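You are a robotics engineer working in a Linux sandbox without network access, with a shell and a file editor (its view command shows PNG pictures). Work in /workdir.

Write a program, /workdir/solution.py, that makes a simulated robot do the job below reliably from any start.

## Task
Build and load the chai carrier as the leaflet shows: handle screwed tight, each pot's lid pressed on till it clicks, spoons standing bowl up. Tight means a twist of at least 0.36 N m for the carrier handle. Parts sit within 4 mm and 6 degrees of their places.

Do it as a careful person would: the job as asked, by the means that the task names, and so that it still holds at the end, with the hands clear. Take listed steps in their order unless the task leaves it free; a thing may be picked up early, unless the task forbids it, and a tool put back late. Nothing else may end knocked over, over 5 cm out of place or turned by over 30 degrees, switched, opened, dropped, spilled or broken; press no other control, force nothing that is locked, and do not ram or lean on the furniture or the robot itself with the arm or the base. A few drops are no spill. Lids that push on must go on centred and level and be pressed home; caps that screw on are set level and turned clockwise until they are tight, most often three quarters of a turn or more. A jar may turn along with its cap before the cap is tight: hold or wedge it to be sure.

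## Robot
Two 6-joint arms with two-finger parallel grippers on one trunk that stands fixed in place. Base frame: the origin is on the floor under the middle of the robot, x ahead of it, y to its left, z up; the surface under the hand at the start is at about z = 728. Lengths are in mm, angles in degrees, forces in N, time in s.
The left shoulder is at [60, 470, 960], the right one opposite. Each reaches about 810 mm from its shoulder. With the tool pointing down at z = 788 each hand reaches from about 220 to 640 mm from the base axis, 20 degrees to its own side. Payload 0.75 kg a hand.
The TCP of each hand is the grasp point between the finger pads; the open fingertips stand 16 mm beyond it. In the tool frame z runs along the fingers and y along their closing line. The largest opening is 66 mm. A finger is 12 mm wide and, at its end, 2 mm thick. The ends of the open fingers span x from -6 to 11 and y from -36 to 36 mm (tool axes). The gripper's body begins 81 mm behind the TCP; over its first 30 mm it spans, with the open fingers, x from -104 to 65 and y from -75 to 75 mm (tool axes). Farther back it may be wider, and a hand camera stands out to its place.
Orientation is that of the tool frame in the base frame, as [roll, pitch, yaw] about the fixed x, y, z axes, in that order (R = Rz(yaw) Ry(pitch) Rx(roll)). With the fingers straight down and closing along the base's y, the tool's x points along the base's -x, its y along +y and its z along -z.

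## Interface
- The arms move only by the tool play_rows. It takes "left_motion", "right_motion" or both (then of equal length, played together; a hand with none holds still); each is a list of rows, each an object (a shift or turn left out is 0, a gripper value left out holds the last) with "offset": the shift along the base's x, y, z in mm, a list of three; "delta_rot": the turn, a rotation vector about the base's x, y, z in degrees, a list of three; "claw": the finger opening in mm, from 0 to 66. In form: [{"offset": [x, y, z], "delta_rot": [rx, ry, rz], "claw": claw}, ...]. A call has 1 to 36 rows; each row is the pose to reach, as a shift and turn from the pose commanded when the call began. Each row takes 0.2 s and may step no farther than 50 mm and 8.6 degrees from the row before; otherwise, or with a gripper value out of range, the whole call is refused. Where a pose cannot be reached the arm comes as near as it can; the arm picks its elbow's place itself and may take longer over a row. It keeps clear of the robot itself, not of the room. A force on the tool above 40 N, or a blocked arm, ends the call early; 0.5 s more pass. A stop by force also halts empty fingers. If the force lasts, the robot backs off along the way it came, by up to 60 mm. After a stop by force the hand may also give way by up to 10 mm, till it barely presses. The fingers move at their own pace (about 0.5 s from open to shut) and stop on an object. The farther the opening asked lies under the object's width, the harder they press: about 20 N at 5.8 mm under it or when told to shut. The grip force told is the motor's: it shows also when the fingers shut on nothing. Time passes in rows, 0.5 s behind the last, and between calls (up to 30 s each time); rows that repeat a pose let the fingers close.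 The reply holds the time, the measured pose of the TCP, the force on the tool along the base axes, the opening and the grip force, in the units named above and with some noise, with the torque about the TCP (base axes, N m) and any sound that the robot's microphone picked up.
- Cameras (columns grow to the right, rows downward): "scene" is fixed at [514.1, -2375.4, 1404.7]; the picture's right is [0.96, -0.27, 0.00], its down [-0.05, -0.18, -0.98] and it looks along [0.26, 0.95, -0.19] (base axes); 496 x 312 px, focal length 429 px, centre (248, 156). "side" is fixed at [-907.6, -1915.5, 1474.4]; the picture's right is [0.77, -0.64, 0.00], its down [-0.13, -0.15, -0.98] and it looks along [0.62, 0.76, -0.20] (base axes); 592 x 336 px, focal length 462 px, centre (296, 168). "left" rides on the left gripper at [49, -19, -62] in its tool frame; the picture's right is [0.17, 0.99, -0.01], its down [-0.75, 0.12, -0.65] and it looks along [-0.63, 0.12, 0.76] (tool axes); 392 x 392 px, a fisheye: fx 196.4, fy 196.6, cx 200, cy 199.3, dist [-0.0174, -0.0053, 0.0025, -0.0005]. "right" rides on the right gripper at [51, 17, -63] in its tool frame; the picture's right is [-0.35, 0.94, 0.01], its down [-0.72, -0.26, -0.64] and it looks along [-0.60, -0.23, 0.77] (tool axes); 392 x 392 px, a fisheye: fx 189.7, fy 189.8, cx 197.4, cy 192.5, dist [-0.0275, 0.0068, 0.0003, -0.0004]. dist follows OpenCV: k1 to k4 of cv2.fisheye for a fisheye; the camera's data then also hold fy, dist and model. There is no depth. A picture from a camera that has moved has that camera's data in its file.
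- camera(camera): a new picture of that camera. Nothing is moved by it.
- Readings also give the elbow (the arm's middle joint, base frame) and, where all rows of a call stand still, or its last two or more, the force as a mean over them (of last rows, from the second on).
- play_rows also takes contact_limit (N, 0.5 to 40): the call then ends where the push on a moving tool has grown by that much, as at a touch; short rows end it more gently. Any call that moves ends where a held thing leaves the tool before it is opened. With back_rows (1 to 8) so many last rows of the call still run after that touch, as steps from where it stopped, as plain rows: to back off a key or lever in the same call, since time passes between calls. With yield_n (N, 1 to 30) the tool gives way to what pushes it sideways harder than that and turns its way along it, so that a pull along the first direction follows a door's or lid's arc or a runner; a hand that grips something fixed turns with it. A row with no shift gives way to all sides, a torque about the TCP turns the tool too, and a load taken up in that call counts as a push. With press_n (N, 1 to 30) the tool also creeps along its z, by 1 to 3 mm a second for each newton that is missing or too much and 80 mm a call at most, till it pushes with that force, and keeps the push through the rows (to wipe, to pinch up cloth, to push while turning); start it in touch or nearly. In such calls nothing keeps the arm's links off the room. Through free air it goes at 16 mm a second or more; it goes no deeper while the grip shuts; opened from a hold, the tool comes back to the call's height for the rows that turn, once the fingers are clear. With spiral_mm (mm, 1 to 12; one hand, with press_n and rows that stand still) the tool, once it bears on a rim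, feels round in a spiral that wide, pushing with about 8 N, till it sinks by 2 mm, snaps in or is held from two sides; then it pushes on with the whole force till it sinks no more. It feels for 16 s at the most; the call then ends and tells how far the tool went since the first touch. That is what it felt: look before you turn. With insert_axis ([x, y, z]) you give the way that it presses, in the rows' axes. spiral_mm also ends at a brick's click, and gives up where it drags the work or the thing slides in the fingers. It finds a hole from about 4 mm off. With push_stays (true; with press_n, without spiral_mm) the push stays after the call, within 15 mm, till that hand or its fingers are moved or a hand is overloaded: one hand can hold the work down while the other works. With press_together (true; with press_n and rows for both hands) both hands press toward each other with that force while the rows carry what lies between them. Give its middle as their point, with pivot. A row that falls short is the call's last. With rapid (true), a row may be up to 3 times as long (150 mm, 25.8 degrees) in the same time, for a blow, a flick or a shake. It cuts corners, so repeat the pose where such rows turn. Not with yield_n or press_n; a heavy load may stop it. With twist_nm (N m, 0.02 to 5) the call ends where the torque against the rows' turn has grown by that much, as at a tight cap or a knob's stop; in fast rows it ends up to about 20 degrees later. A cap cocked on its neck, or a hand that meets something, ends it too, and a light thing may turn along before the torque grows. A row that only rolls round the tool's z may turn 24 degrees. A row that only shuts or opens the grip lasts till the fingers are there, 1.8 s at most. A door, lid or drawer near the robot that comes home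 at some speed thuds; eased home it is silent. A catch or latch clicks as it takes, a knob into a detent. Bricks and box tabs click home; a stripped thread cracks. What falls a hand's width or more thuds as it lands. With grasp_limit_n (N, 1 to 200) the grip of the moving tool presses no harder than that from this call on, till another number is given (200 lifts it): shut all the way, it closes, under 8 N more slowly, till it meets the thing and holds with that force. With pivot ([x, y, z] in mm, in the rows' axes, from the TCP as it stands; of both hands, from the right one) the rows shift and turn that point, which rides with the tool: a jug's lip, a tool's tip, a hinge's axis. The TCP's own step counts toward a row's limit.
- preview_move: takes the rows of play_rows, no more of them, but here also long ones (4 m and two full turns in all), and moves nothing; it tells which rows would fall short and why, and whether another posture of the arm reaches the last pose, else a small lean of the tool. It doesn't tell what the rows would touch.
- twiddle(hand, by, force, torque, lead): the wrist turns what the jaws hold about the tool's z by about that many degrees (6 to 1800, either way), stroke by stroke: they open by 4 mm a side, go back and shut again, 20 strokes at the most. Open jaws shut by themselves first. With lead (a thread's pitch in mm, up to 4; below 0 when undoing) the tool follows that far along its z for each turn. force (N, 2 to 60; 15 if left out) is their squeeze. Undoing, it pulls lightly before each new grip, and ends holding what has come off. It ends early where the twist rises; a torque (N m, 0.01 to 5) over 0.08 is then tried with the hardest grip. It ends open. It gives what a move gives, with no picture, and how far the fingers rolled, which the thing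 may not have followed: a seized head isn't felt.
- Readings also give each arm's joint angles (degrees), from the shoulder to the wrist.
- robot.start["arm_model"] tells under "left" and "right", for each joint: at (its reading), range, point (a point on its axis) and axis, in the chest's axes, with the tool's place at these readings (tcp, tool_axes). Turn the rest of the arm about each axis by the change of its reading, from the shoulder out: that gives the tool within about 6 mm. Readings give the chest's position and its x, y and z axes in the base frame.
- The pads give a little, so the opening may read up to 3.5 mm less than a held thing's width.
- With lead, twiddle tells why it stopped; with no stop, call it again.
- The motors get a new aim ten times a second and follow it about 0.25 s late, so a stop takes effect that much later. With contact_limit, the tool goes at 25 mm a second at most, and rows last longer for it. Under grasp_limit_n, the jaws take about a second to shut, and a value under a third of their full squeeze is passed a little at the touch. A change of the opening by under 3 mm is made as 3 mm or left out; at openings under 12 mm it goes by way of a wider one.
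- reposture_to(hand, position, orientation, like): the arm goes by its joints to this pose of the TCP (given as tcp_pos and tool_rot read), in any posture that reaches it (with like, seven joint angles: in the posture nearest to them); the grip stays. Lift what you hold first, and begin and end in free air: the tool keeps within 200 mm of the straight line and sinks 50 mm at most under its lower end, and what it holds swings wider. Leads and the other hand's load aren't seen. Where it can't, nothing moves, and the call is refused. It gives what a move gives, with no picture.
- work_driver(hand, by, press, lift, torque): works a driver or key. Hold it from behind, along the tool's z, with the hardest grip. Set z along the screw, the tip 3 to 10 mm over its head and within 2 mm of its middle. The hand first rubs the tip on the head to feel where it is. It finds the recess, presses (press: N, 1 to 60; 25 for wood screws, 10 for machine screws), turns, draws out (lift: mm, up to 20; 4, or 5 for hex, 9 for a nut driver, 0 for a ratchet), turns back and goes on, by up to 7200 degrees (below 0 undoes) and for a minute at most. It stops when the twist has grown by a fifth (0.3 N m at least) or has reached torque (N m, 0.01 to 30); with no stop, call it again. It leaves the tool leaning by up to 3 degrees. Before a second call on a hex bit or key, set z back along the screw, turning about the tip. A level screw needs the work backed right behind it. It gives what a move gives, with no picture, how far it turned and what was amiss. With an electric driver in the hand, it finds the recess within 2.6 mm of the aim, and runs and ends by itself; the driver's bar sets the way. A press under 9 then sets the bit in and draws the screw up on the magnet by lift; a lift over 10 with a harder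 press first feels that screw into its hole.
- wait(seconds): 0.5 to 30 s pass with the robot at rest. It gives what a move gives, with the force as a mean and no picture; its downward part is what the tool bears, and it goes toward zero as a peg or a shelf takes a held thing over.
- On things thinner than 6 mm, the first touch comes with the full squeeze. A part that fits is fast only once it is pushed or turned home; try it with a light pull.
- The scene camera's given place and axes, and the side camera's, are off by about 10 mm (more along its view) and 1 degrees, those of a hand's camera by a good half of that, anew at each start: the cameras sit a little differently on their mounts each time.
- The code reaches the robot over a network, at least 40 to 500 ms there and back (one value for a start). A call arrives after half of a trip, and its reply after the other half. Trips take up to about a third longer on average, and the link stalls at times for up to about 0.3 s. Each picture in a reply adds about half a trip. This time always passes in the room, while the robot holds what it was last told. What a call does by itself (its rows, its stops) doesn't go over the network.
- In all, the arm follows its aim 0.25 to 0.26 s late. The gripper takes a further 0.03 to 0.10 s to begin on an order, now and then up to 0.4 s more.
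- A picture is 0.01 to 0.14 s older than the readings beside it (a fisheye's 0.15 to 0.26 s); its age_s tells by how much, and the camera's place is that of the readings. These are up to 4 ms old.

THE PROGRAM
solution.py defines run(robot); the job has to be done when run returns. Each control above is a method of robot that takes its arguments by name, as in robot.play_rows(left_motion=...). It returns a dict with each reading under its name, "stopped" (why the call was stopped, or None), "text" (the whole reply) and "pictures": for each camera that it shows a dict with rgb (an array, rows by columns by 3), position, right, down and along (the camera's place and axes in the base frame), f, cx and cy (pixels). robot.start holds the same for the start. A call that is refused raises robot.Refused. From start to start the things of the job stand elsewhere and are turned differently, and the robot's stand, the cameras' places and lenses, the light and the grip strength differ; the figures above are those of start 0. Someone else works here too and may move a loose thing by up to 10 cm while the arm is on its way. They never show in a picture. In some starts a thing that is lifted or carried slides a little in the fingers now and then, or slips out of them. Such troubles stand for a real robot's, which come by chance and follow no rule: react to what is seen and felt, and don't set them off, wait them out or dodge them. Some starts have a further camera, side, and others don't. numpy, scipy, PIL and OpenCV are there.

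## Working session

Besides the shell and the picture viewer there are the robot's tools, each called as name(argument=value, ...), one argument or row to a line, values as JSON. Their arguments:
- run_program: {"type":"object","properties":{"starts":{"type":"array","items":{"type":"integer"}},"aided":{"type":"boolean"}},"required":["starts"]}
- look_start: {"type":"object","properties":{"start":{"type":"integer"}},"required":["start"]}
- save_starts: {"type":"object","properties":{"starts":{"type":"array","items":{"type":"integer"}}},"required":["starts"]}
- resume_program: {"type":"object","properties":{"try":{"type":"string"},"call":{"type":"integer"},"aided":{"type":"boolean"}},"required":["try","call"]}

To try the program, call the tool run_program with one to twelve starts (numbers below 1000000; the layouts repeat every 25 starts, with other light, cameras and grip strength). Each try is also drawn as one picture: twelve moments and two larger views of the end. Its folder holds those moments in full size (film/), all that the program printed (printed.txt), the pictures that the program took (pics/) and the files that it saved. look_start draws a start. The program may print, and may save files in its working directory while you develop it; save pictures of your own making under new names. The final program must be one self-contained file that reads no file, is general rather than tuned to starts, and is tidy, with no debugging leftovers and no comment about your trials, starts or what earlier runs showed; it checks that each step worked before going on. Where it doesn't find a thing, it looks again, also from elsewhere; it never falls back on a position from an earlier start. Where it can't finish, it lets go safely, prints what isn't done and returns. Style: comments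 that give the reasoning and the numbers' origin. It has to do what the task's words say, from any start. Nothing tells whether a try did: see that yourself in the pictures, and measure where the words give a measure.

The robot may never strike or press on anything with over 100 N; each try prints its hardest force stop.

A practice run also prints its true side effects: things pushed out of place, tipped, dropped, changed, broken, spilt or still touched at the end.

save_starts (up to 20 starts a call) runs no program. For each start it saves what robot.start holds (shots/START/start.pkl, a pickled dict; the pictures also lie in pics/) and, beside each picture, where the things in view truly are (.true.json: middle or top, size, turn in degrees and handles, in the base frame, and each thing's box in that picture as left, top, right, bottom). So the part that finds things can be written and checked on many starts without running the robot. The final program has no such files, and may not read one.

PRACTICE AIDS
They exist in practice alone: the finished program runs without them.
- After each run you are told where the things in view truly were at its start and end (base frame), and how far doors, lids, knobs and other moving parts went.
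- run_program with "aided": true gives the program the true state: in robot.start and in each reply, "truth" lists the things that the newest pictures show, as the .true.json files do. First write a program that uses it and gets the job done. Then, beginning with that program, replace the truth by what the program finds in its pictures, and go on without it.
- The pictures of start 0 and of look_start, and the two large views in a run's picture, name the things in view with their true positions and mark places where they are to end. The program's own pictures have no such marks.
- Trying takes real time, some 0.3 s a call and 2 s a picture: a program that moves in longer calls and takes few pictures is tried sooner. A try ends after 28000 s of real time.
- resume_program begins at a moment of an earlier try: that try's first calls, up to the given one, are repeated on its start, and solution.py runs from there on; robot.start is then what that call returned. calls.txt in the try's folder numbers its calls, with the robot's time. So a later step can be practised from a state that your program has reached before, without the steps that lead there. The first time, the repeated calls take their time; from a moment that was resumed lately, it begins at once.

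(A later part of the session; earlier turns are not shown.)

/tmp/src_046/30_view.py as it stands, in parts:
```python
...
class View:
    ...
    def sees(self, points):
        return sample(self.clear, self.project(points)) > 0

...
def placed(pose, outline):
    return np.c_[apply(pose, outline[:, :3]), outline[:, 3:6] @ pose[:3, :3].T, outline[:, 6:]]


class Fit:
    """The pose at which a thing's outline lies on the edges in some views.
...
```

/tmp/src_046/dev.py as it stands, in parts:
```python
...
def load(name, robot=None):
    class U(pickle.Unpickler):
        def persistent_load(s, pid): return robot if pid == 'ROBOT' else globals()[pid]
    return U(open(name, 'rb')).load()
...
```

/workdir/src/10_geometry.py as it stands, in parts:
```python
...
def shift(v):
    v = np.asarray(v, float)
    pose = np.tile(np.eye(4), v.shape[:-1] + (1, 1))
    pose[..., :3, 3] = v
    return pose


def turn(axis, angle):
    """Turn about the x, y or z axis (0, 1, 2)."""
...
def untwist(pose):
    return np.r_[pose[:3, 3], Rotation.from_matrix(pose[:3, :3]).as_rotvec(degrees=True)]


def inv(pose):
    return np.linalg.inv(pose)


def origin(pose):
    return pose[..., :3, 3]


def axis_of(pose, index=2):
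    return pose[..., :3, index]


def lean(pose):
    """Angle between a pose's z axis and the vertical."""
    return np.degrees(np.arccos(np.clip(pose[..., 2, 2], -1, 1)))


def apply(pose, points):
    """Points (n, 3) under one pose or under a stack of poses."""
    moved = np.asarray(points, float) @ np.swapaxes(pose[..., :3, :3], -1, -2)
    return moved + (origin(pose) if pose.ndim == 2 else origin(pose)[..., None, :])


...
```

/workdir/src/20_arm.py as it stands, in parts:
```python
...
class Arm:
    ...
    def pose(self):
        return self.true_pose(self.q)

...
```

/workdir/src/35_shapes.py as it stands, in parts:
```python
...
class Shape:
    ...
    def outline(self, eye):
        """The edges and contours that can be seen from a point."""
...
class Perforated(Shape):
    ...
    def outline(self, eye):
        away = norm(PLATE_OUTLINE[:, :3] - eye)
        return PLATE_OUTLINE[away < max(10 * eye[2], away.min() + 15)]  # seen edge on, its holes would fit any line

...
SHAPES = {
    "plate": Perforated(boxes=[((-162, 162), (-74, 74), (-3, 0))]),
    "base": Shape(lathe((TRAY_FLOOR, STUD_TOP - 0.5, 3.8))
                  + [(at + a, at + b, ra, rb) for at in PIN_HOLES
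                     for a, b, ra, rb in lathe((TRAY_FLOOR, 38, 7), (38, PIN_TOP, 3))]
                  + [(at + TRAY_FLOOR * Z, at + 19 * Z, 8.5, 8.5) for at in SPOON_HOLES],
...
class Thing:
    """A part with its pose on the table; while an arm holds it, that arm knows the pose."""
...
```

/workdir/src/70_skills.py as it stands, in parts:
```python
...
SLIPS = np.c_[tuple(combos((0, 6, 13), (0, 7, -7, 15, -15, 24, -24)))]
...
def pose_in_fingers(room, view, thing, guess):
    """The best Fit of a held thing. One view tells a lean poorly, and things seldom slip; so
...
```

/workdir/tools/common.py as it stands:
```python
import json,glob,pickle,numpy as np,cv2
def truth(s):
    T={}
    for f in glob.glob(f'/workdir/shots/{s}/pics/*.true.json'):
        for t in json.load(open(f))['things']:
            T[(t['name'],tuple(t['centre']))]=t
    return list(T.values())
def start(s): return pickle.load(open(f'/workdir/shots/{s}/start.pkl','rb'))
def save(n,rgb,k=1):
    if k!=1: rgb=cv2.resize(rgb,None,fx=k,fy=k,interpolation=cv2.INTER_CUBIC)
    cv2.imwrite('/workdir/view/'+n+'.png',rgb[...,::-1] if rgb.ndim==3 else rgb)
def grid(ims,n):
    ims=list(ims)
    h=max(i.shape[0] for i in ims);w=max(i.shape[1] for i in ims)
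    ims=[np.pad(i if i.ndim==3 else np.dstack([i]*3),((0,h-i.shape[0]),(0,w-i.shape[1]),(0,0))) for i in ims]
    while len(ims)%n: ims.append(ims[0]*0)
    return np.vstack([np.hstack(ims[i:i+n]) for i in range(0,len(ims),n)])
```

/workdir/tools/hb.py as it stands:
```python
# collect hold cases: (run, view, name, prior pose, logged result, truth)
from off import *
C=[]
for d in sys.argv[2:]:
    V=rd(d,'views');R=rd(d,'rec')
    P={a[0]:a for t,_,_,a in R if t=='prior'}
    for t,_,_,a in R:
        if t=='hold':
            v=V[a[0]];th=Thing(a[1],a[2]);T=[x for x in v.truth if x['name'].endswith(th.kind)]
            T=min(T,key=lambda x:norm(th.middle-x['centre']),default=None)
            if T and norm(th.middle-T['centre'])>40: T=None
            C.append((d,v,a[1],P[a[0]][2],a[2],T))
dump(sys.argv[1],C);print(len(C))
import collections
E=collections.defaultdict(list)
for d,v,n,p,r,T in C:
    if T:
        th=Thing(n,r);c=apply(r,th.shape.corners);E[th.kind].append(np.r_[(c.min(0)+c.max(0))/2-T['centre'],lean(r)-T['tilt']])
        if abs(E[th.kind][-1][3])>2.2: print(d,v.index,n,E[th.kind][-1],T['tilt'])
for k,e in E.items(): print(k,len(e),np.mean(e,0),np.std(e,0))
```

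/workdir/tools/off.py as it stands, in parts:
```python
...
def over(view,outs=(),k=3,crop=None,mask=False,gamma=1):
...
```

```bash
cd /workdir/tools && cat > x.py <<'E'
from off import *
B=load('/tmp/hb.pkl')
last=None
for i,(run,k,v,p,h,t,b) in enumerate(B):
    if run<'040': continue
    th=Thing('handle',p)
    f=pose_in_fingers(None,v,th,p)
    mid=apply(f.pose,th.shape.middle)
    g=origin(inv(p)@v.tool@shift([2.5,0,10]))
    d=untwist(inv(v.tool)@f.pose@inv(p)@v.tool)
    print(i,run[:3]+run[9:],k,'z%3.0f'%g[2],'tilt%3.0f'%(180-lean(inv(p)@v.tool)),'sh %.2f %3d'%(f.share,f.count),np.round(d[[0,2,4]]),'lean %.0f/%s'%(lean(f.pose),t[0]['tilt'] if t else '-'),np.round(mid-t[0]['centre']) if t else '', 'foot seen' if v.sees(origin(f.pose)) else '')
E
time python3 x.py
```

```text
18 0460 68 z 73 tilt 63 sh 0.98  84 [ 1.  1. -3.] lean 94/94 [ 1.  6. -3.] 
19 0460 69 z 74 tilt 66 sh 0.93  81 [ 2.  2. -9.] lean 10/9 [-2.  6. -0.] 
20 0460 70 z 74 tilt 73 sh 0.91  81 [ 1.  2. -2.] lean 2/2 [-2.  6. -1.] 
21 0460 71 z 75 tilt 75 sh 0.65  88 [ 4.  5. -5.] lean 95/94 [ 2.  6. -5.] 
22 0460 78 z 63 tilt 56 sh 0.77  85 [-4.  0.  4.] lean 92/91 [ 0.  7. -4.] foot seen
23 0460 79 z 63 tilt 57 sh 0.82  84 [-2. -3.  2.] lean 3/3 [-3.  5. -1.] foot seen
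24 046151 65 z104 tilt 76 sh 0.85 100 [-2.  1.  0.] lean 91/91 [-4. -4.  0.] 
25 046151 66 z104 tilt 78 sh 0.94  98 [-1. -0. -1.] lean 1/2 [-3. -5.  2.] 
26 046151 67 z103 tilt 80 sh 0.87  97 [-1. -1. -1.] lean 1/2 [-3. -4.  2.] 
27 046151 68 z101 tilt 82 sh 0.88  94 [-1.  2.  1.] lean 1/1 [-2. -5.  2.] 
28 046151 69 z100 tilt 84 sh 0.87  94 [-1.  1. -2.] lean 1/3 [-2. -5.  3.] 
29 046151 70 z100 tilt 84 sh 0.72  97 [ 1.  2. -3.] lean 88/88 [-4. -4. -1.] 
30 046151 77 z 61 tilt 63 sh 0.74  84 [-3.  1.  6.] lean 95/97 [-4. -4. -1.] foot seen
31 046151 78 z 61 tilt 65 sh 0.88  82 [-4.  2. 10.] lean 10/10 [-3. -4.  2.] foot seen
32 046151 79 z 61 tilt 72 sh 0.86  80 [-3.  1.  1.] lean 1/4 [-2. -7.  3.] foot seen
33 046152 70 z 70 tilt 56 sh 0.94  53 [ 1.  3. -0.] lean 95/94 [-4. -2. -1.] 
34 046152 71 z 73 tilt 55 sh 0.94  53 [ 2. -1. -0.] lean 0/1 [-3. -1. -2.] 
35 046152 72 z 73 tilt 58 sh 0.96  53 [3. 0. 2.] lean 2/2 [-2. -1. -2.] 
36 046152 73 z 73 tilt 57 sh 0.98  53 [ 2.  1. -1.] lean 1/1 [-2. -1. -2.] 
37 046152 74 z 74 tilt 58 sh 1.00  54 [ 3. -0. -1.] lean 1/2 [-3. -1. -2.] 
38 046153 69 z126 tilt 14 sh 0.87 132 [-1. -0. -1.] lean 0/0 [-3. -0.  0.] foot seen
39 046153 70 z124 tilt 13 sh 0.82 131 [-1.  3. -0.] lean 0/0 [-5.  2. -0.] foot seen
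40 046154 70 z 62 tilt 56 sh 0.81  77 [ 2. -0. -1.] lean 93/92 [ 0.  6. -1.] 
41 046154 71 z 63 tilt 59 sh 0.92  77 [ 2. -2.  2.] lean 1/1 [-3.  4. -1.] 
42 046170 68 z 85 tilt 56 sh 0.86 104 [-5.  1.  3.] lean 96/95 [-9. -5. -2.] foot seen
43 046170 69 z 86 tilt 57 sh 0.88 104 [-4. -0.  2.] lean 3/2 [-7. -4.  0.] foot seen
44 047156 72 z 87 tilt 70 sh 0.96  77 [ 0. -1. -1.] lean 92/91 [ 2.  6. -1.] 
45 047156 73 z 86 tilt 71 sh 0.98  74 [-2.  0.  0.] lean 0/1 [ 0.  4. -1.] 
46 047157 65 z 94 tilt 56 sh 0.77 104 [-0.  0. -0.] lean 94/94 [-1.  3. -2.] foot seen
47 047157 66 z 94 tilt 56 sh 0.85 102 [ 0. -0. -1.] lean 1/1 [-4.  2. -0.] 
48 047159 69 z 85 tilt 84 sh 0.92 119 [ 0. -0. -1.] lean 92/92 [-1. -0. -1.] foot seen
49 047159 70 z 85 tilt 85 sh 0.86 117 [-0. -0.  0.] lean 1/1 [-3.  0. -1.] foot seen
50 047161 88 z 75 tilt 70 sh 0.77  94 [-0. -1. -0.] lean 92/91 [-4. -1. -1.] foot seen
51 047161 89 z 75 tilt 70 sh 0.90  94 [-0. -0.  0.] lean 1/0 [-3. -3. -0.] foot seen
52 047162 73 z 75 tilt 77 sh 0.68  80 [0. 3. 2.] lean 93/92 [-5.  2. -4.] foot seen
53 047162 74 z 76 tilt 79 sh 0.84  79 [ 0. -4. -1.] lean 1/2 [-3.  1.  0.] foot seen
54 04763 67 z131 tilt 76 sh 0.83 157 [-0.  0.  2.] lean 90/89 [ 4.  2. -1.] foot seen
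55 04763 68 z132 tilt 76 sh 0.85 156 [-0. -1. -2.] lean 1/0 [ 1.  5. -1.] foot seen
56 048159 63 z 83 tilt 83 sh 0.95 122 [-0. -0.  0.] lean 91/91 [-0.  0. -2.] foot seen
57 048159 64 z 84 tilt 83 sh 0.87 122 [-0. -0. -0.] lean 1/1 [-2.  1. -1.] foot seen
58 048164 65 z130 tilt 76 sh 0.44 136 [-6.  8. -9.] lean 90/92 [  4.   4. -12.] foot seen
59 048164 66 z129 tilt 77 sh 0.83 106 [  6.  -5. -14.] lean 3/3 [ 0. -1. -3.] foot seen
60 048164 67 z132 tilt 78 sh 0.87 105 [-0.  1.  0.] lean 1/3 [ 1. -1. -2.] foot seen
61 048165 65 z 61 tilt 56 sh 0.73 100 [-0. -1.  1.] lean 92/91 [-1. -1. -2.] foot seen
62 048165 66 z 60 tilt 56 sh 0.82 100 [ 0. -0. -1.] lean 1/1 [ 0. -2.  0.] foot seen
63 048166 116 z 88 tilt 77 sh 0.84  93 [ 1. -1.  0.] lean 92/92 [ 8.  2. -1.] foot seen
64 048166 117 z 88 tilt 78 sh 0.91  93 [ 0. -1. -0.] lean 0/0 [6. 3. 2.] foot seen
65 048167 69 z 70 tilt 84 sh 0.90  99 [ 1.  1. -1.] lean 92/91 [ 5.  1. -2.] foot seen
66 048167 70 z 70 tilt 83 sh 0.86  99 [ 0.  0. -0.] lean 0/0 [ 2.  1. -1.] foot seen
67 048168 69 z 61 tilt 56 sh 0.72  61 [-0. -1. -0.] lean 92/91 [ 1.  1. -0.] 
68 048168 70 z 61 tilt 56 sh 0.94  60 [0. 1. 0.] lean 0/0 [ 0.  1. -0.] 
69 048169 69 z 63 tilt 56 sh 0.92  75 [ 1.  0. -4.] lean 94/95 [-4. -3. -2.] 
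70 048169 70 z 63 tilt 60 sh 0.90  69 [ 1. -0. -5.] lean 6/6 [-3. -3. -1.] 
71 048169 71 z 63 tilt 65 sh 0.91  69 [-0.  0. -0.] lean 1/1 [-3. -2. -1.] 
72 04863 66 z131 tilt 76 sh 0.75 157 [-0. -1.  0.] lean 89/89 [ 4.  2. -1.] foot seen
73 04863 67 z132 tilt 76 sh 0.78 157 [-0. -0.  0.] lean 1/1 [ 1.  5. -1.] foot seen
74 049166 69 z 85 tilt 77 sh 0.84  93 [ 0. -1. -0.] lean 92/92 [ 9.  1. -0.] foot seen
75 049166 70 z 85 tilt 77 sh 0.84  92 [0. 3. 1.] lean 2/0 [ 6.  5. -0.] foot seen
76 049167 68 z 70 tilt 84 sh 0.91  99 [ 1.  1. -1.] lean 92/91 [ 5.  1. -1.] foot seen
77 049167 69 z 71 tilt 84 sh 0.88  99 [ 0.  0. -0.] lean 0/1 [3. 1. 0.] foot seen
78 049171 69 z 65 tilt 64 sh 0.83 104 [-1.  4.  1.] lean 94/92 [ 5.  0. -5.] foot seen
79 049171 70 z 66 tilt 65 sh 0.84 108 [ 1. -2. -1.] lean 1/2 [ 8. -2. -1.] foot seen
80 049172 72 z131 tilt 90 sh 0.86  87 [-1. -1. -1.] lean 92/92 [-4.  1. -4.] 
81 049172 73 z131 tilt 90 sh 0.91  89 [-0.  0.  2.] lean 1/0 [-4.  3. -1.] 
82 049172 74 z130 tilt 90 sh 0.94  88 [ 0. -0. -0.] lean 1/1 [-4.  3. -1.] 
83 049172 75 z130 tilt 90 sh 0.87  89 [ 0.  1. -3.] lean 91/90 [-5.  1. -5.] 
84 049172 98 z131 tilt 90 sh 0.76 156 [-1. -0.  2.] lean 91/91 [-6.  3. -4.] foot seen
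85 049172 99 z132 tilt 90 sh 0.85 156 [-0.  1.  0.] lean 1/1 [-6.  4. -2.] foot seen
86 049174 66 z 71 tilt 84 sh 0.90  91 [-0. -0. -0.] lean 94/94 [-7.  1. -2.] 
87 049174 67 z 71 tilt 84 sh 0.85  91 [-0. -1.  0.] lean 1/1 [-7.  1.  0.] 
88 049177 69 z 70 tilt 56 sh 0.84 102 [-1. -1. -0.] lean 94/95 [-4. -2. -1.] 
89 049177 70 z 70 tilt 56 sh 0.92 100 [ 0. -0. -0.] lean 1/1 [-4. -2. -1.] 
90 049177 72 z 70 tilt 56 sh 0.90 100 [-0.  0.  1.] lean 1/1 [-4. -2. -2.] 
91 049177 74 z 70 tilt 55 sh 0.93  96 [-0.  0.  1.] lean 1/1 [-4. -2. -2.] 
92 049177 76 z 70 tilt 54 sh 0.94  90 [-0.  0.  1.] lean 1/0 [-3. -2. -2.] 
93 049177 77 z 70 tilt 53 sh 0.95  89 [ 0.  0. -0.] lean 0/1 [-4. -2. -1.] 
94 049177 83 z103 tilt 90 sh 0.79 105 [-2.  2.  6.] lean 88/94 [-4. -3. -9.] 
95 049177 84 z104 tilt 84 sh 0.80 102 [ 1. -3. -6.] lean 97/97 [-5. -4. -4.] 
96 049177 87 z131 tilt 90 sh 0.71 124 [-2.  1. -1.] lean 92/92 [-3. -2. -4.] foot seen
97 049177 88 z131 tilt 90 sh 0.73 122 [ 1. -1.  1.] lean 0/1 [-5. -1.  0.] foot seen
98 049188 71 z131 tilt 76 sh 0.83 109 [-4.  1.  6.] lean 89/89 [ 2.  3. -1.] 
99 049188 72 z131 tilt 76 sh 0.90 112 [-0.  0.  0.] lean 1/0 [0. 5. 0.] 
100 049193 66 z 63 tilt 56 sh 0.87  75 [ 0.  0. -0.] lean 91/91 [ 1.  0. -4.] foot seen
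101 049193 67 z 62 tilt 56 sh 0.87  76 [-0. -0.  0.] lean 0/0 [-0. -0. -2.] foot seen
102 050175 76 z 63 tilt 63 sh 0.78  81 [ 0.  1. -0.] lean 92/91 [ 2.  6. -3.] foot seen
103 050175 77 z 63 tilt 63 sh 0.81  81 [-0.  0.  1.] lean 1/0 [-1.  6.  0.] foot seen
104 050176 64 z 95 tilt 56 sh 0.84  66 [-1. -1. -2.] lean 93/91 [-5. -2.  1.] 
105 050176 65 z 95 tilt 58 sh 0.89  66 [-0.  1.  2.] lean 2/2 [-2. -4. -2.] 
106 050178 70 z126 tilt 14 sh 0.84  93 [-0.  1. -1.] lean 0/0 [-4. -0. -1.] foot seen
107 050178 71 z127 tilt 14 sh 0.85  97 [-1. -0.  0.] lean 0/0 [-3.  0.  1.] foot seen
108 050179 66 z 61 tilt 56 sh 0.80  81 [  4.   2. -20.] lean 112/110 [ 1.  6. -5.] 
109 050179 67 z 61 tilt 77 sh 0.86  80 [-0. -3. -4.] lean 4/4 [-2.  3. -1.] 
110 050180 65 z 68 tilt 84 sh 0.79 105 [ 0. -1. -1.] lean 91/92 [-1. -3. -0.] foot seen
111 050180 66 z 68 tilt 85 sh 0.81 105 [ 0. -0. -0.] lean 91/91 [-2. -3. -1.] foot seen
112 050180 69 z 73 tilt 42 sh 0.80  64 [-0. -2.  0.] lean 92/91 [-2. -2.  0.] foot seen
113 050180 70 z 72 tilt 42 sh 0.79  65 [0. 0. 0.] lean 1/1 [-2. -3. -1.] foot seen
114 050181 70 z 62 tilt 63 sh 0.80  68 [ 2.  1. -8.] lean 100/99 [ 2.  5. -3.] 
115 050181 71 z 61 tilt 71 sh 0.80  70 [ 0. -3. -6.] lean 7/7 [-1.  3. -0.] 
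116 050181 72 z 61 tilt 78 sh 0.83  69 [ 1.  2. -3.] lean 94/92 [ 0.  6. -3.] 
117 050181 79 z 60 tilt 56 sh 0.84  65 [ 0. -1. -1.] lean 92/91 [ 0.  5. -2.] 
118 050181 80 z 59 tilt 56 sh 0.89  63 [-0. -1.  1.] lean 1/1 [-1.  5. -1.] 
119 050182 66 z 93 tilt 56 sh 0.84  96 [-1. -2. -1.] lean 95/94 [-1.  3. -0.] 
120 050182 67 z 92 tilt 57 sh 0.88  95 [0. 0. 1.] lean 1/1 [-3.  3. -2.] 
121 050183 66 z 61 tilt 70 sh 0.69  73 [ 4. 13. -5.] lean 96/93 [  1.  -7. -16.] 
122 050183 67 z 61 tilt 75 sh 0.61  81 [-2.  3. 12.] lean 12/1 [11.  4.  1.] 
123 050183 68 z 62 tilt 63 sh 0.49  83 [-1.  1.  1.] lean 0/12 [ 4.  8. -4.] 
124 050184 72 z 74 tilt 91 sh 0.93 118 [-0. -1.  0.] lean 92/92 [-0.  0. -3.] foot seen
125 050184 73 z 74 tilt 91 sh 0.87 119 [-0. -0.  0.] lean 91/90 [-2.  2. -2.] foot seen
126 050184 76 z 62 tilt 56 sh 0.87 102 [ 1. -1. -6.] lean 97/98 [-1.  1. -2.] foot seen
127 050184 77 z 62 tilt 62 sh 0.91 119 [  2.  -0. -19.] lean 20/20 [-4.  1. -1.] foot seen
128 050184 78 z 63 tilt 82 sh 0.90 119 [-0.  0. -2.] lean 93/92 [-3.  2. -3.] foot seen
129 050184 103 z 61 tilt 56 sh 0.88  99 [-0. -1. -1.] lean 92/92 [-1.  2. -1.] foot seen
130 050184 104 z 61 tilt 57 sh 0.94  99 [-0. -0.  0.] lean 1/0 [-4.  1. -2.] foot seen
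131 050185 68 z131 tilt 90 sh 0.85 121 [ 0. -0. -0.] lean 92/92 [-2. -3. -1.] 
132 050185 69 z131 tilt 90 sh 0.88 120 [-0.  0.  0.] lean 1/0 [-2. -2.  0.] 
133 050186 72 z 74 tilt 70 sh 0.81  82 [-1. -0.  2.] lean 93/92 [-3. -2. -2.] foot seen
134 050186 73 z 74 tilt 72 sh 0.92  85 [ 2.  1. -0.] lean 0/1 [-2. -3. -1.] foot seen
135 050187 73 z 63 tilt 77 sh 0.71  83 [-1. 11. 13.] lean 103/96 [ -6.  -0. -14.] foot seen
136 050187 74 z 63 tilt 90 sh 0.65  83 [ 0. -3.  2.] lean 93/84 [ -7.   1. -12.] foot seen
137 050187 81 z 61 tilt 63 sh 0.78  83 [-0. -0.  6.] lean 100/99 [-4.  2.  0.] foot seen
138 050187 82 z 62 tilt 69 sh 0.81  82 [ 0. -0.  0.] lean 1/1 [-5.  2.  1.] foot seen
real	0m25.998s
user	0m26.018s
sys	0m0.156s
```

```bash
cd /workdir/tools && cat > x.py <<'E'
from off import *
B=load('/tmp/hb.pkl')
ims=[]
for i in (58,94,121,135):
    run,k,v,p,h,t,b=B[i];th=Thing('handle',p)
    pads=v.tool@shift([2.5,0,10]);slack=(4,0.8,4,1.5,5,1.5);R=[]
    for slide,swing in SLIPS:
        start=shift(-slide*Z)@pads@turn(1,swing)@inv(pads)@p
        f=Fit(th.shape.outline,start,[v],slack,(6,4,3,2,2),about=pads)
        R.append(((f.share-.55)*f.count-(4+.15*(slide+abs(swing)))*(slide!=0 or swing!=0),slide,swing,f))
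    print(i,run,k)
    for s,slide,swing,f in [R[0]]+sorted(R,key=lambda r:-r[0])[:4]:
        print('  %.1f'%s,slide,swing,'%.2f'%f.share,f.count,np.round(apply(f.pose,th.shape.middle)-t[0]['centre']),round(lean(f.pose)),t[0]['tilt'])
    best=max(R,key=lambda r:r[0])[3]
    o=lambda P:placed(P,th.shape.outline(apply(inv(P),v.eye)))
    ims.append(over(v,[o(R[0][3].pose),o(best.pose)],k=2))
save('a',grid(ims,2))
E
time python3 x.py
```

```text
58 048_start164 65
  -31.7 0.0 0.0 0.28 119 [ 5.  4. -0.] 92 92
  -22.4 13.0 -7.0 0.44 136 [  4.   4. -12.] 90 92
  -23.3 13.0 -15.0 0.44 134 [  4.   4. -11.] 90 92
  -26.8 6.0 0.0 0.39 134 [ 5.  5. -7.] 92 92
  -27.2 13.0 -24.0 0.41 130 [  4.   5. -10.] 89 92
94 049_start177 83
  14.9 0.0 0.0 0.70 102 [-4. -2. -3.] 94 94
  20.0 0.0 7.0 0.79 105 [-4. -3. -9.] 88 94
  18.6 6.0 0.0 0.79 99 [-4. -1. -4.] 94 94
  18.3 6.0 7.0 0.78 105 [-3. -2. -9.] 88 94
  14.9 0.0 0.0 0.70 102 [-4. -2. -3.] 94 94
121 050_start183 66
  -2.2 0.0 0.0 0.52 65 [-1. -7. -9.] 91 93
  3.3 13.0 -7.0 0.69 73 [  1.  -7. -16.] 96 93
  2.7 13.0 0.0 0.67 73 [  1.  -7. -16.] 95 93
  -0.9 6.0 -7.0 0.62 70 [  0.  -7. -14.] 94 93
  -2.2 0.0 0.0 0.52 65 [-1. -7. -9.] 91 93
135 050_start187 73
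  5.3 0.0 0.0 0.61 82 [-4.  3. -4.] 93 96
  6.2 6.0 15.0 0.71 83 [ -6.  -0. -14.] 103 96
  5.6 13.0 15.0 0.72 83 [ -6.  -0. -14.] 103 96
  5.3 0.0 0.0 0.61 82 [-4.  3. -4.] 93 96
  5.0 6.0 0.0 0.67 82 [-4.  3. -6.] 91 96
real	0m1.360s
user	0m1.471s
sys	0m0.089s
```

View /workdir/view/a.png

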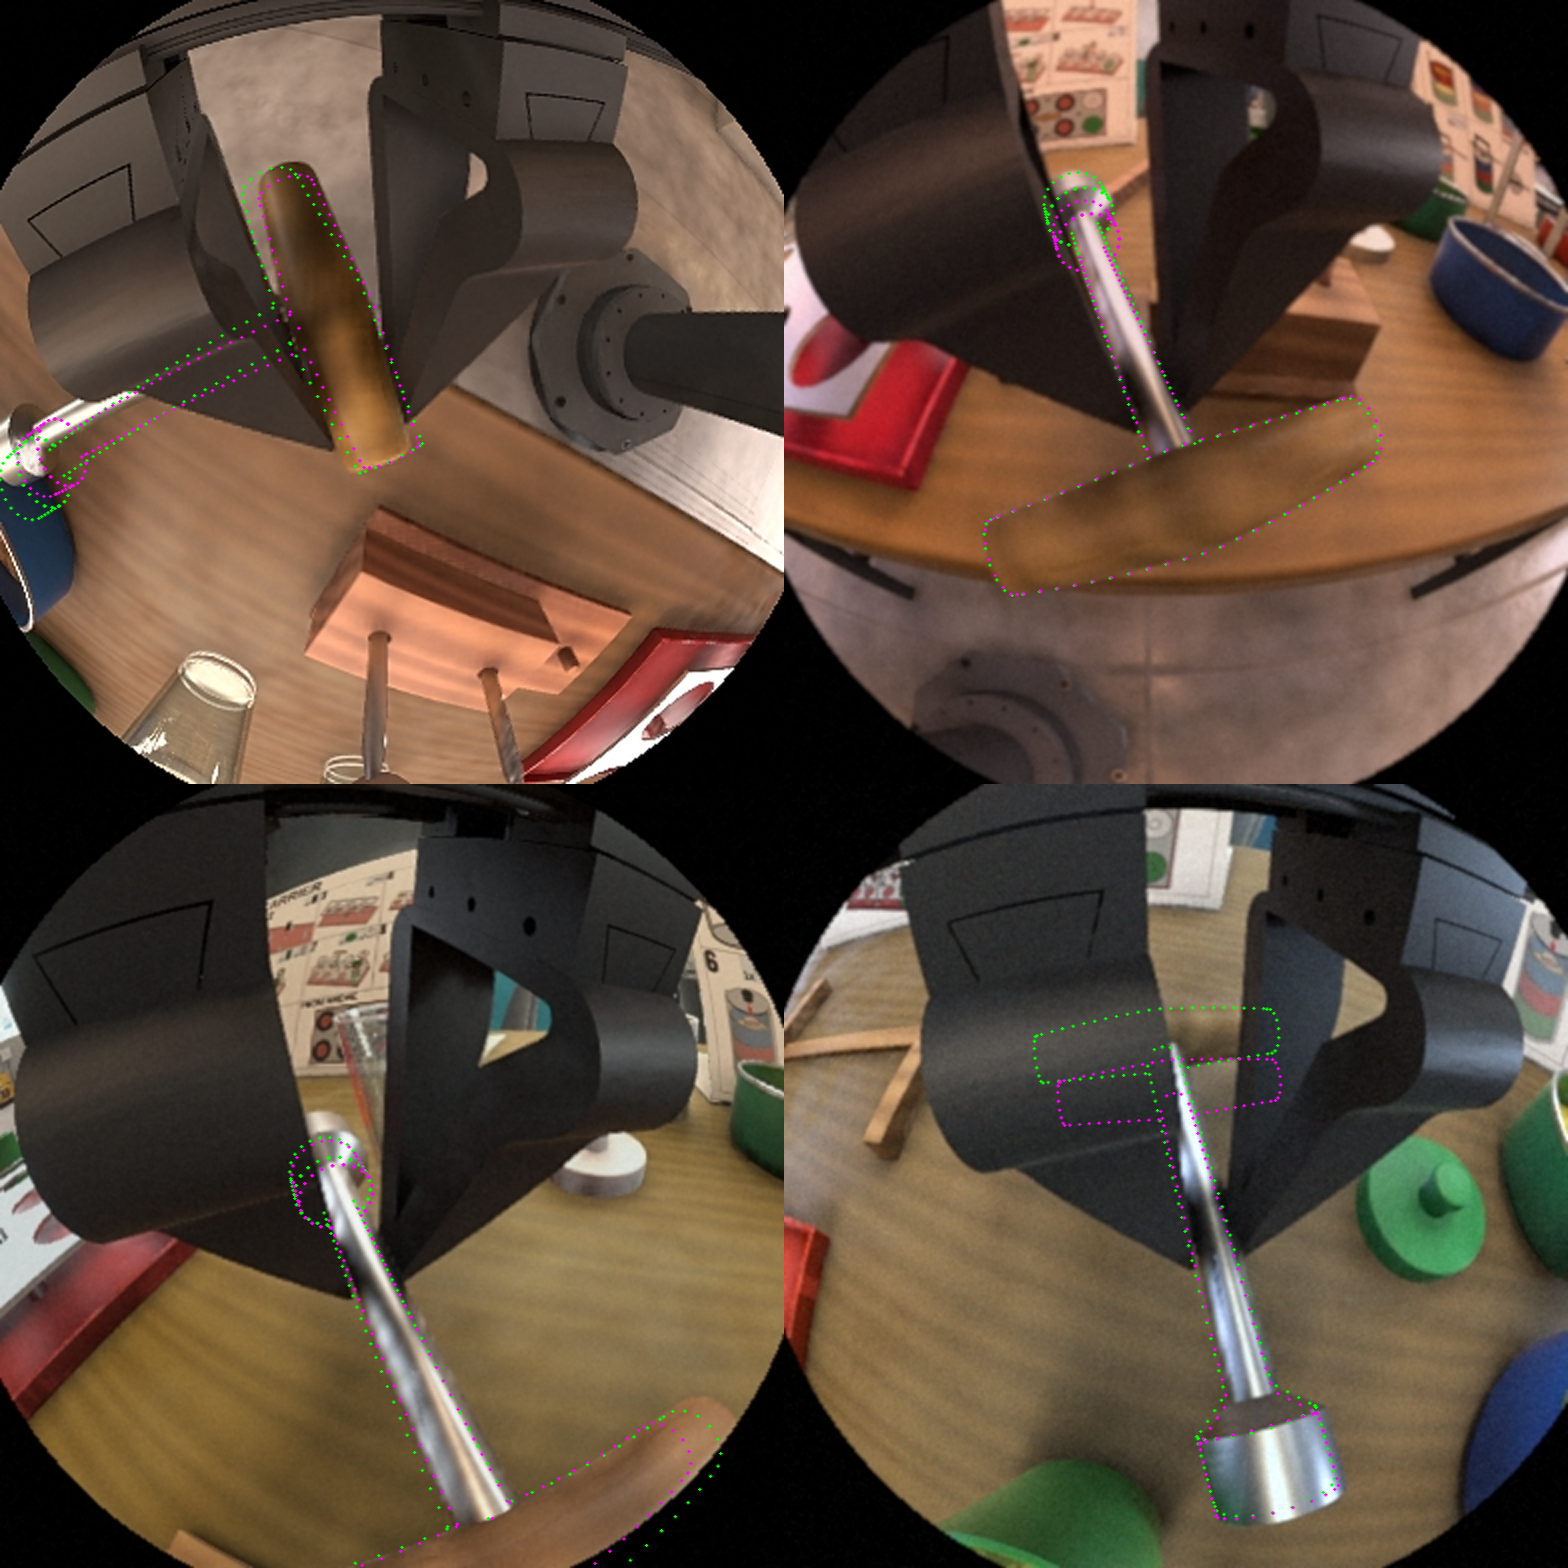

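```bash
cd /workdir/tools && cat > x.py <<'E'
from off import *
B=load('/tmp/hb.pkl')
sh=SHAPES['handle']
def pif(v,guess,slack,along=True,swings=(0,7,-7,15,-15,24,-24),reaches=(6,4,3,2,2),outline=sh.outline):
    pads=v.tool@shift([2.5,0,10]);R=[]
    down=axis_of(guess)*axis_of(guess)[2] if along else Z
    for slide in (0,6,13) if abs(down[2])>.3 else (0,):
      for swing in swings:
        start=shift(-slide*down)@pads@turn(1,swing)@inv(pads)@guess
        f=Fit(outline,start,[v],slack,reaches,about=pads)
        R.append(((f.share-.55)*f.count-(4+.15*(slide+abs(swing)))*(slide!=0 or swing!=0),f))
    return max(R,key=lambda r:r[0])[1]
def bench(name,**kw):
    E=[];prev=None
    for i,(run,k,v,p,h,t,b) in enumerate(B):
        if run<'040': continue
        if prev and prev[0]==run and np.allclose(inv(v.tool)@p,prev[1],atol=1e-3): p=v.tool@prev[2]
        f=pif(v,p,**kw);P=f.pose if f.share>.4 else p
        prev=(run,inv(v.tool)@h,inv(v.tool)@P)
        E.append((i,lean(P)-t[0]['tilt'],(apply(P,sh.middle)-t[0]['centre'])[2],f.share))
    E=np.array(E)
    print(name,'lean rms %.2f z sd %.2f share %.3f'%(np.sqrt(np.mean(E[:,1]**2)),E[:,2].std(),E[:,3].mean()),[(int(e[0]),round(e[1]),round(e[2]),round(e[3],2)) for e in E.tolist() if abs(e[1])>2.4 or abs(e[2]+1)>4.5 or e[3]<.6],flush=True)
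if __name__=='__main__':
  for s in sys.argv[1:]: bench(s,**eval('dict(%s)'%s))
E
cp x.py hb.py; (python3 hb.py 'slack=(4,.8,4,1.5,5,1.5)' 'slack=(1.5,.8,1.5,1.5,5,1.5)' & python3 hb.py 'slack=(1,.8,1,1.5,5,1.5)' 'slack=(.6,.6,.6,1.5,5,1.5)'; wait)
```

```text
slack=(1,.8,1,1.5,5,1.5) lean rms 1.00 z sd 1.30 share 0.834 [(21, 5, -2, 0.58), (33, 3, 1, 0.9), (34, 3, -3, 0.94), (58, 0, -2, 0.37), (59, 1, -4, 0.38), (60, -1, -1, 0.43)]
slack=(4,.8,4,1.5,5,1.5) lean rms 0.98 z sd 1.79 share 0.840 [(58, 0, -2, 0.36), (59, -1, -2, 0.4), (60, 1, 0, 0.47), (94, -6, -9, 0.79), (121, -2, -9, 0.52), (135, -3, -4, 0.61)]
slack=(.6,.6,.6,1.5,5,1.5) lean rms 1.57 z sd 1.30 share 0.821 [(19, 3, 0, 0.9), (20, 2, -1, 0.85), (21, 7, 0, 0.6), (22, -7, 0, 0.59), (23, -1, -4, 0.54), (27, 3, -1, 0.77), (29, -3, -2, 0.79), (33, 3, 1, 0.85), (34, 3, -2, 0.88), (42, -4, 0, 0.71), (52, -1, -1, 0.53), (58, 0, -2, 0.38), (59, 1, -4, 0.39), (60, 4, -2, 0.38), (135, 6, -4, 0.68), (136, 6, -5, 0.71)]
slack=(1.5,.8,1.5,1.5,5,1.5) lean rms 1.05 z sd 1.56 share 0.846 [(21, -1, -2, 0.59), (33, 3, 1, 0.92), (58, -2, 2, 0.41), (59, 4, 0, 0.63), (94, -6, -9, 0.77), (135, -2, -4, 0.61)]
```

```bash
cd /workdir/tools && (python3 hb.py 'slack=(1.2,.8,1.2,3,5,3)' 'slack=(1.2,.8,1.2,3,8,3),reaches=(10,7,5,3,2,2)' 'slack=(1.5,1,1,3,8,3),reaches=(10,7,5,3,2,2)' & python3 hb.py 'slack=(1.2,.8,1.2,3,5,3),swings=(0,4,-4,8,-8,12,-12,17,-17,24,-24)' 'slack=(1.2,.8,1.2,3,5,3),reaches=(10,7,5,3,2,2),swings=(0,4,-4,8,-8,12,-12,17,-17,24,-24)'; wait)
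```

```text
slack=(1.2,.8,1.2,3,5,3) lean rms 1.06 z sd 1.65 share 0.838 [(21, 3, -2, 0.79), (33, 3, 1, 0.92), (58, 0, -2, 0.39), (59, 1, -4, 0.37), (60, 1, -8, 0.43), (94, -6, -9, 0.78), (136, 4, -5, 0.7)]
slack=(1.2,.8,1.2,3,5,3),swings=(0,4,-4,8,-8,12,-12,17,-17,24,-24) lean rms 1.03 z sd 1.40 share 0.839 [(21, 3, -2, 0.78), (33, 3, 1, 0.92), (50, 2, -2, 0.78), (58, 0, -2, 0.38), (59, 1, -4, 0.37), (60, 3, -2, 0.45), (136, 6, -5, 0.7)]
slack=(1.2,.8,1.2,3,8,3),reaches=(10,7,5,3,2,2) lean rms 1.04 z sd 1.58 share 0.849 [(21, 3, -2, 0.77), (33, 3, 1, 0.92), (40, 4, -1, 0.79), (46, 3, 2, 0.76), (119, 2, 1, 0.87), (122, 3, -7, 0.76), (123, -3, -7, 0.63)]
slack=(1.2,.8,1.2,3,5,3),reaches=(10,7,5,3,2,2),swings=(0,4,-4,8,-8,12,-12,17,-17,24,-24) lean rms 0.97 z sd 1.72 share 0.850 [(21, 3, -2, 0.8), (33, 3, 1, 0.92), (40, 3, -1, 0.8), (46, 3, 2, 0.76), (122, 1, -6, 0.79), (123, 2, -11, 0.78)]
slack=(1.5,1,1,3,8,3),reaches=(10,7,5,3,2,2) lean rms 1.06 z sd 1.39 share 0.851 [(21, 4, -2, 0.73), (33, 3, 1, 0.91), (34, 3, -2, 0.96), (40, 4, -1, 0.79), (46, 3, 2, 0.76), (52, -1, -1, 0.52)]
```

```bash
cd /workdir/tools && cat > x.py <<'E'
import sys;sys.argv=sys.argv[:1]
from hb import *
ims=[];prev=None
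kw=dict(slack=(1.5,1,1,3,8,3),reaches=(10,7,5,3,2,2))
for i,(run,k,v,p,h,t,b) in enumerate(B):
    if i not in (18,19,20,21,33,40,46,52,121,122,123,135,136): continue
    if prev and prev[0]==run and np.allclose(inv(v.tool)@p,prev[1],atol=1e-3): p=v.tool@prev[2]
    f=pif(v,p,**kw);P=f.pose;prev=(run,inv(v.tool)@h,inv(v.tool)@P)
    if i in (18,19,20,136): continue
    print(i,f.share,lean(P),t[0]['tilt'],apply(P,sh.middle)-t[0]['centre'],origin(inv(P)@v.tool@shift([2.5,0,10])))
    o=lambda P:placed(P,sh.outline(apply(inv(P),v.eye)))
    ims.append(cv2.resize(over(v,[o(p),o(P)],k=2),(600,600),interpolation=cv2.INTER_AREA))
save('a',grid(ims,3))
E
python3 x.py
```

```text
21 0.7278822537126213 97.58160096863975 94 [ 1.16  6.25 -1.57] [ 0.18 -1.59 72.34]
33 0.9127350601495481 96.92005651538679 94 [-5.55 -0.87  1.37] [-0.29  2.34 70.55]
40 0.7871726989746094 95.79163197911244 92 [-0.07  6.51 -0.64] [ 0.34  0.07 61.3 ]
46 0.7594128388624924 97.24539011354707 94 [-0.63  3.1   1.67] [-0.36 -0.28 94.48]
52 0.5245030077197884 91.23177978247433 92 [-3.98  2.33 -1.37] [-0.34  0.88 75.32]
121 0.6793125080612471 90.86206363288417 93 [-2.06 -6.4  -1.66] [ 1.83 -0.48 61.12]
122 0.9554605484008789 1.7767124680706876 1 [ 3.48 -7.25 -1.33] [ 0.19 -0.65 61.17]
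123 0.8337507768110796 11.286725421280156 12 [ 3.04 -6.95 -1.69] [ 0.17 -0.73 61.17]
135 0.6250201566719714 93.77459921600789 96 [-4.24  3.47 -3.35] [-1.1   0.33 62.51]
```

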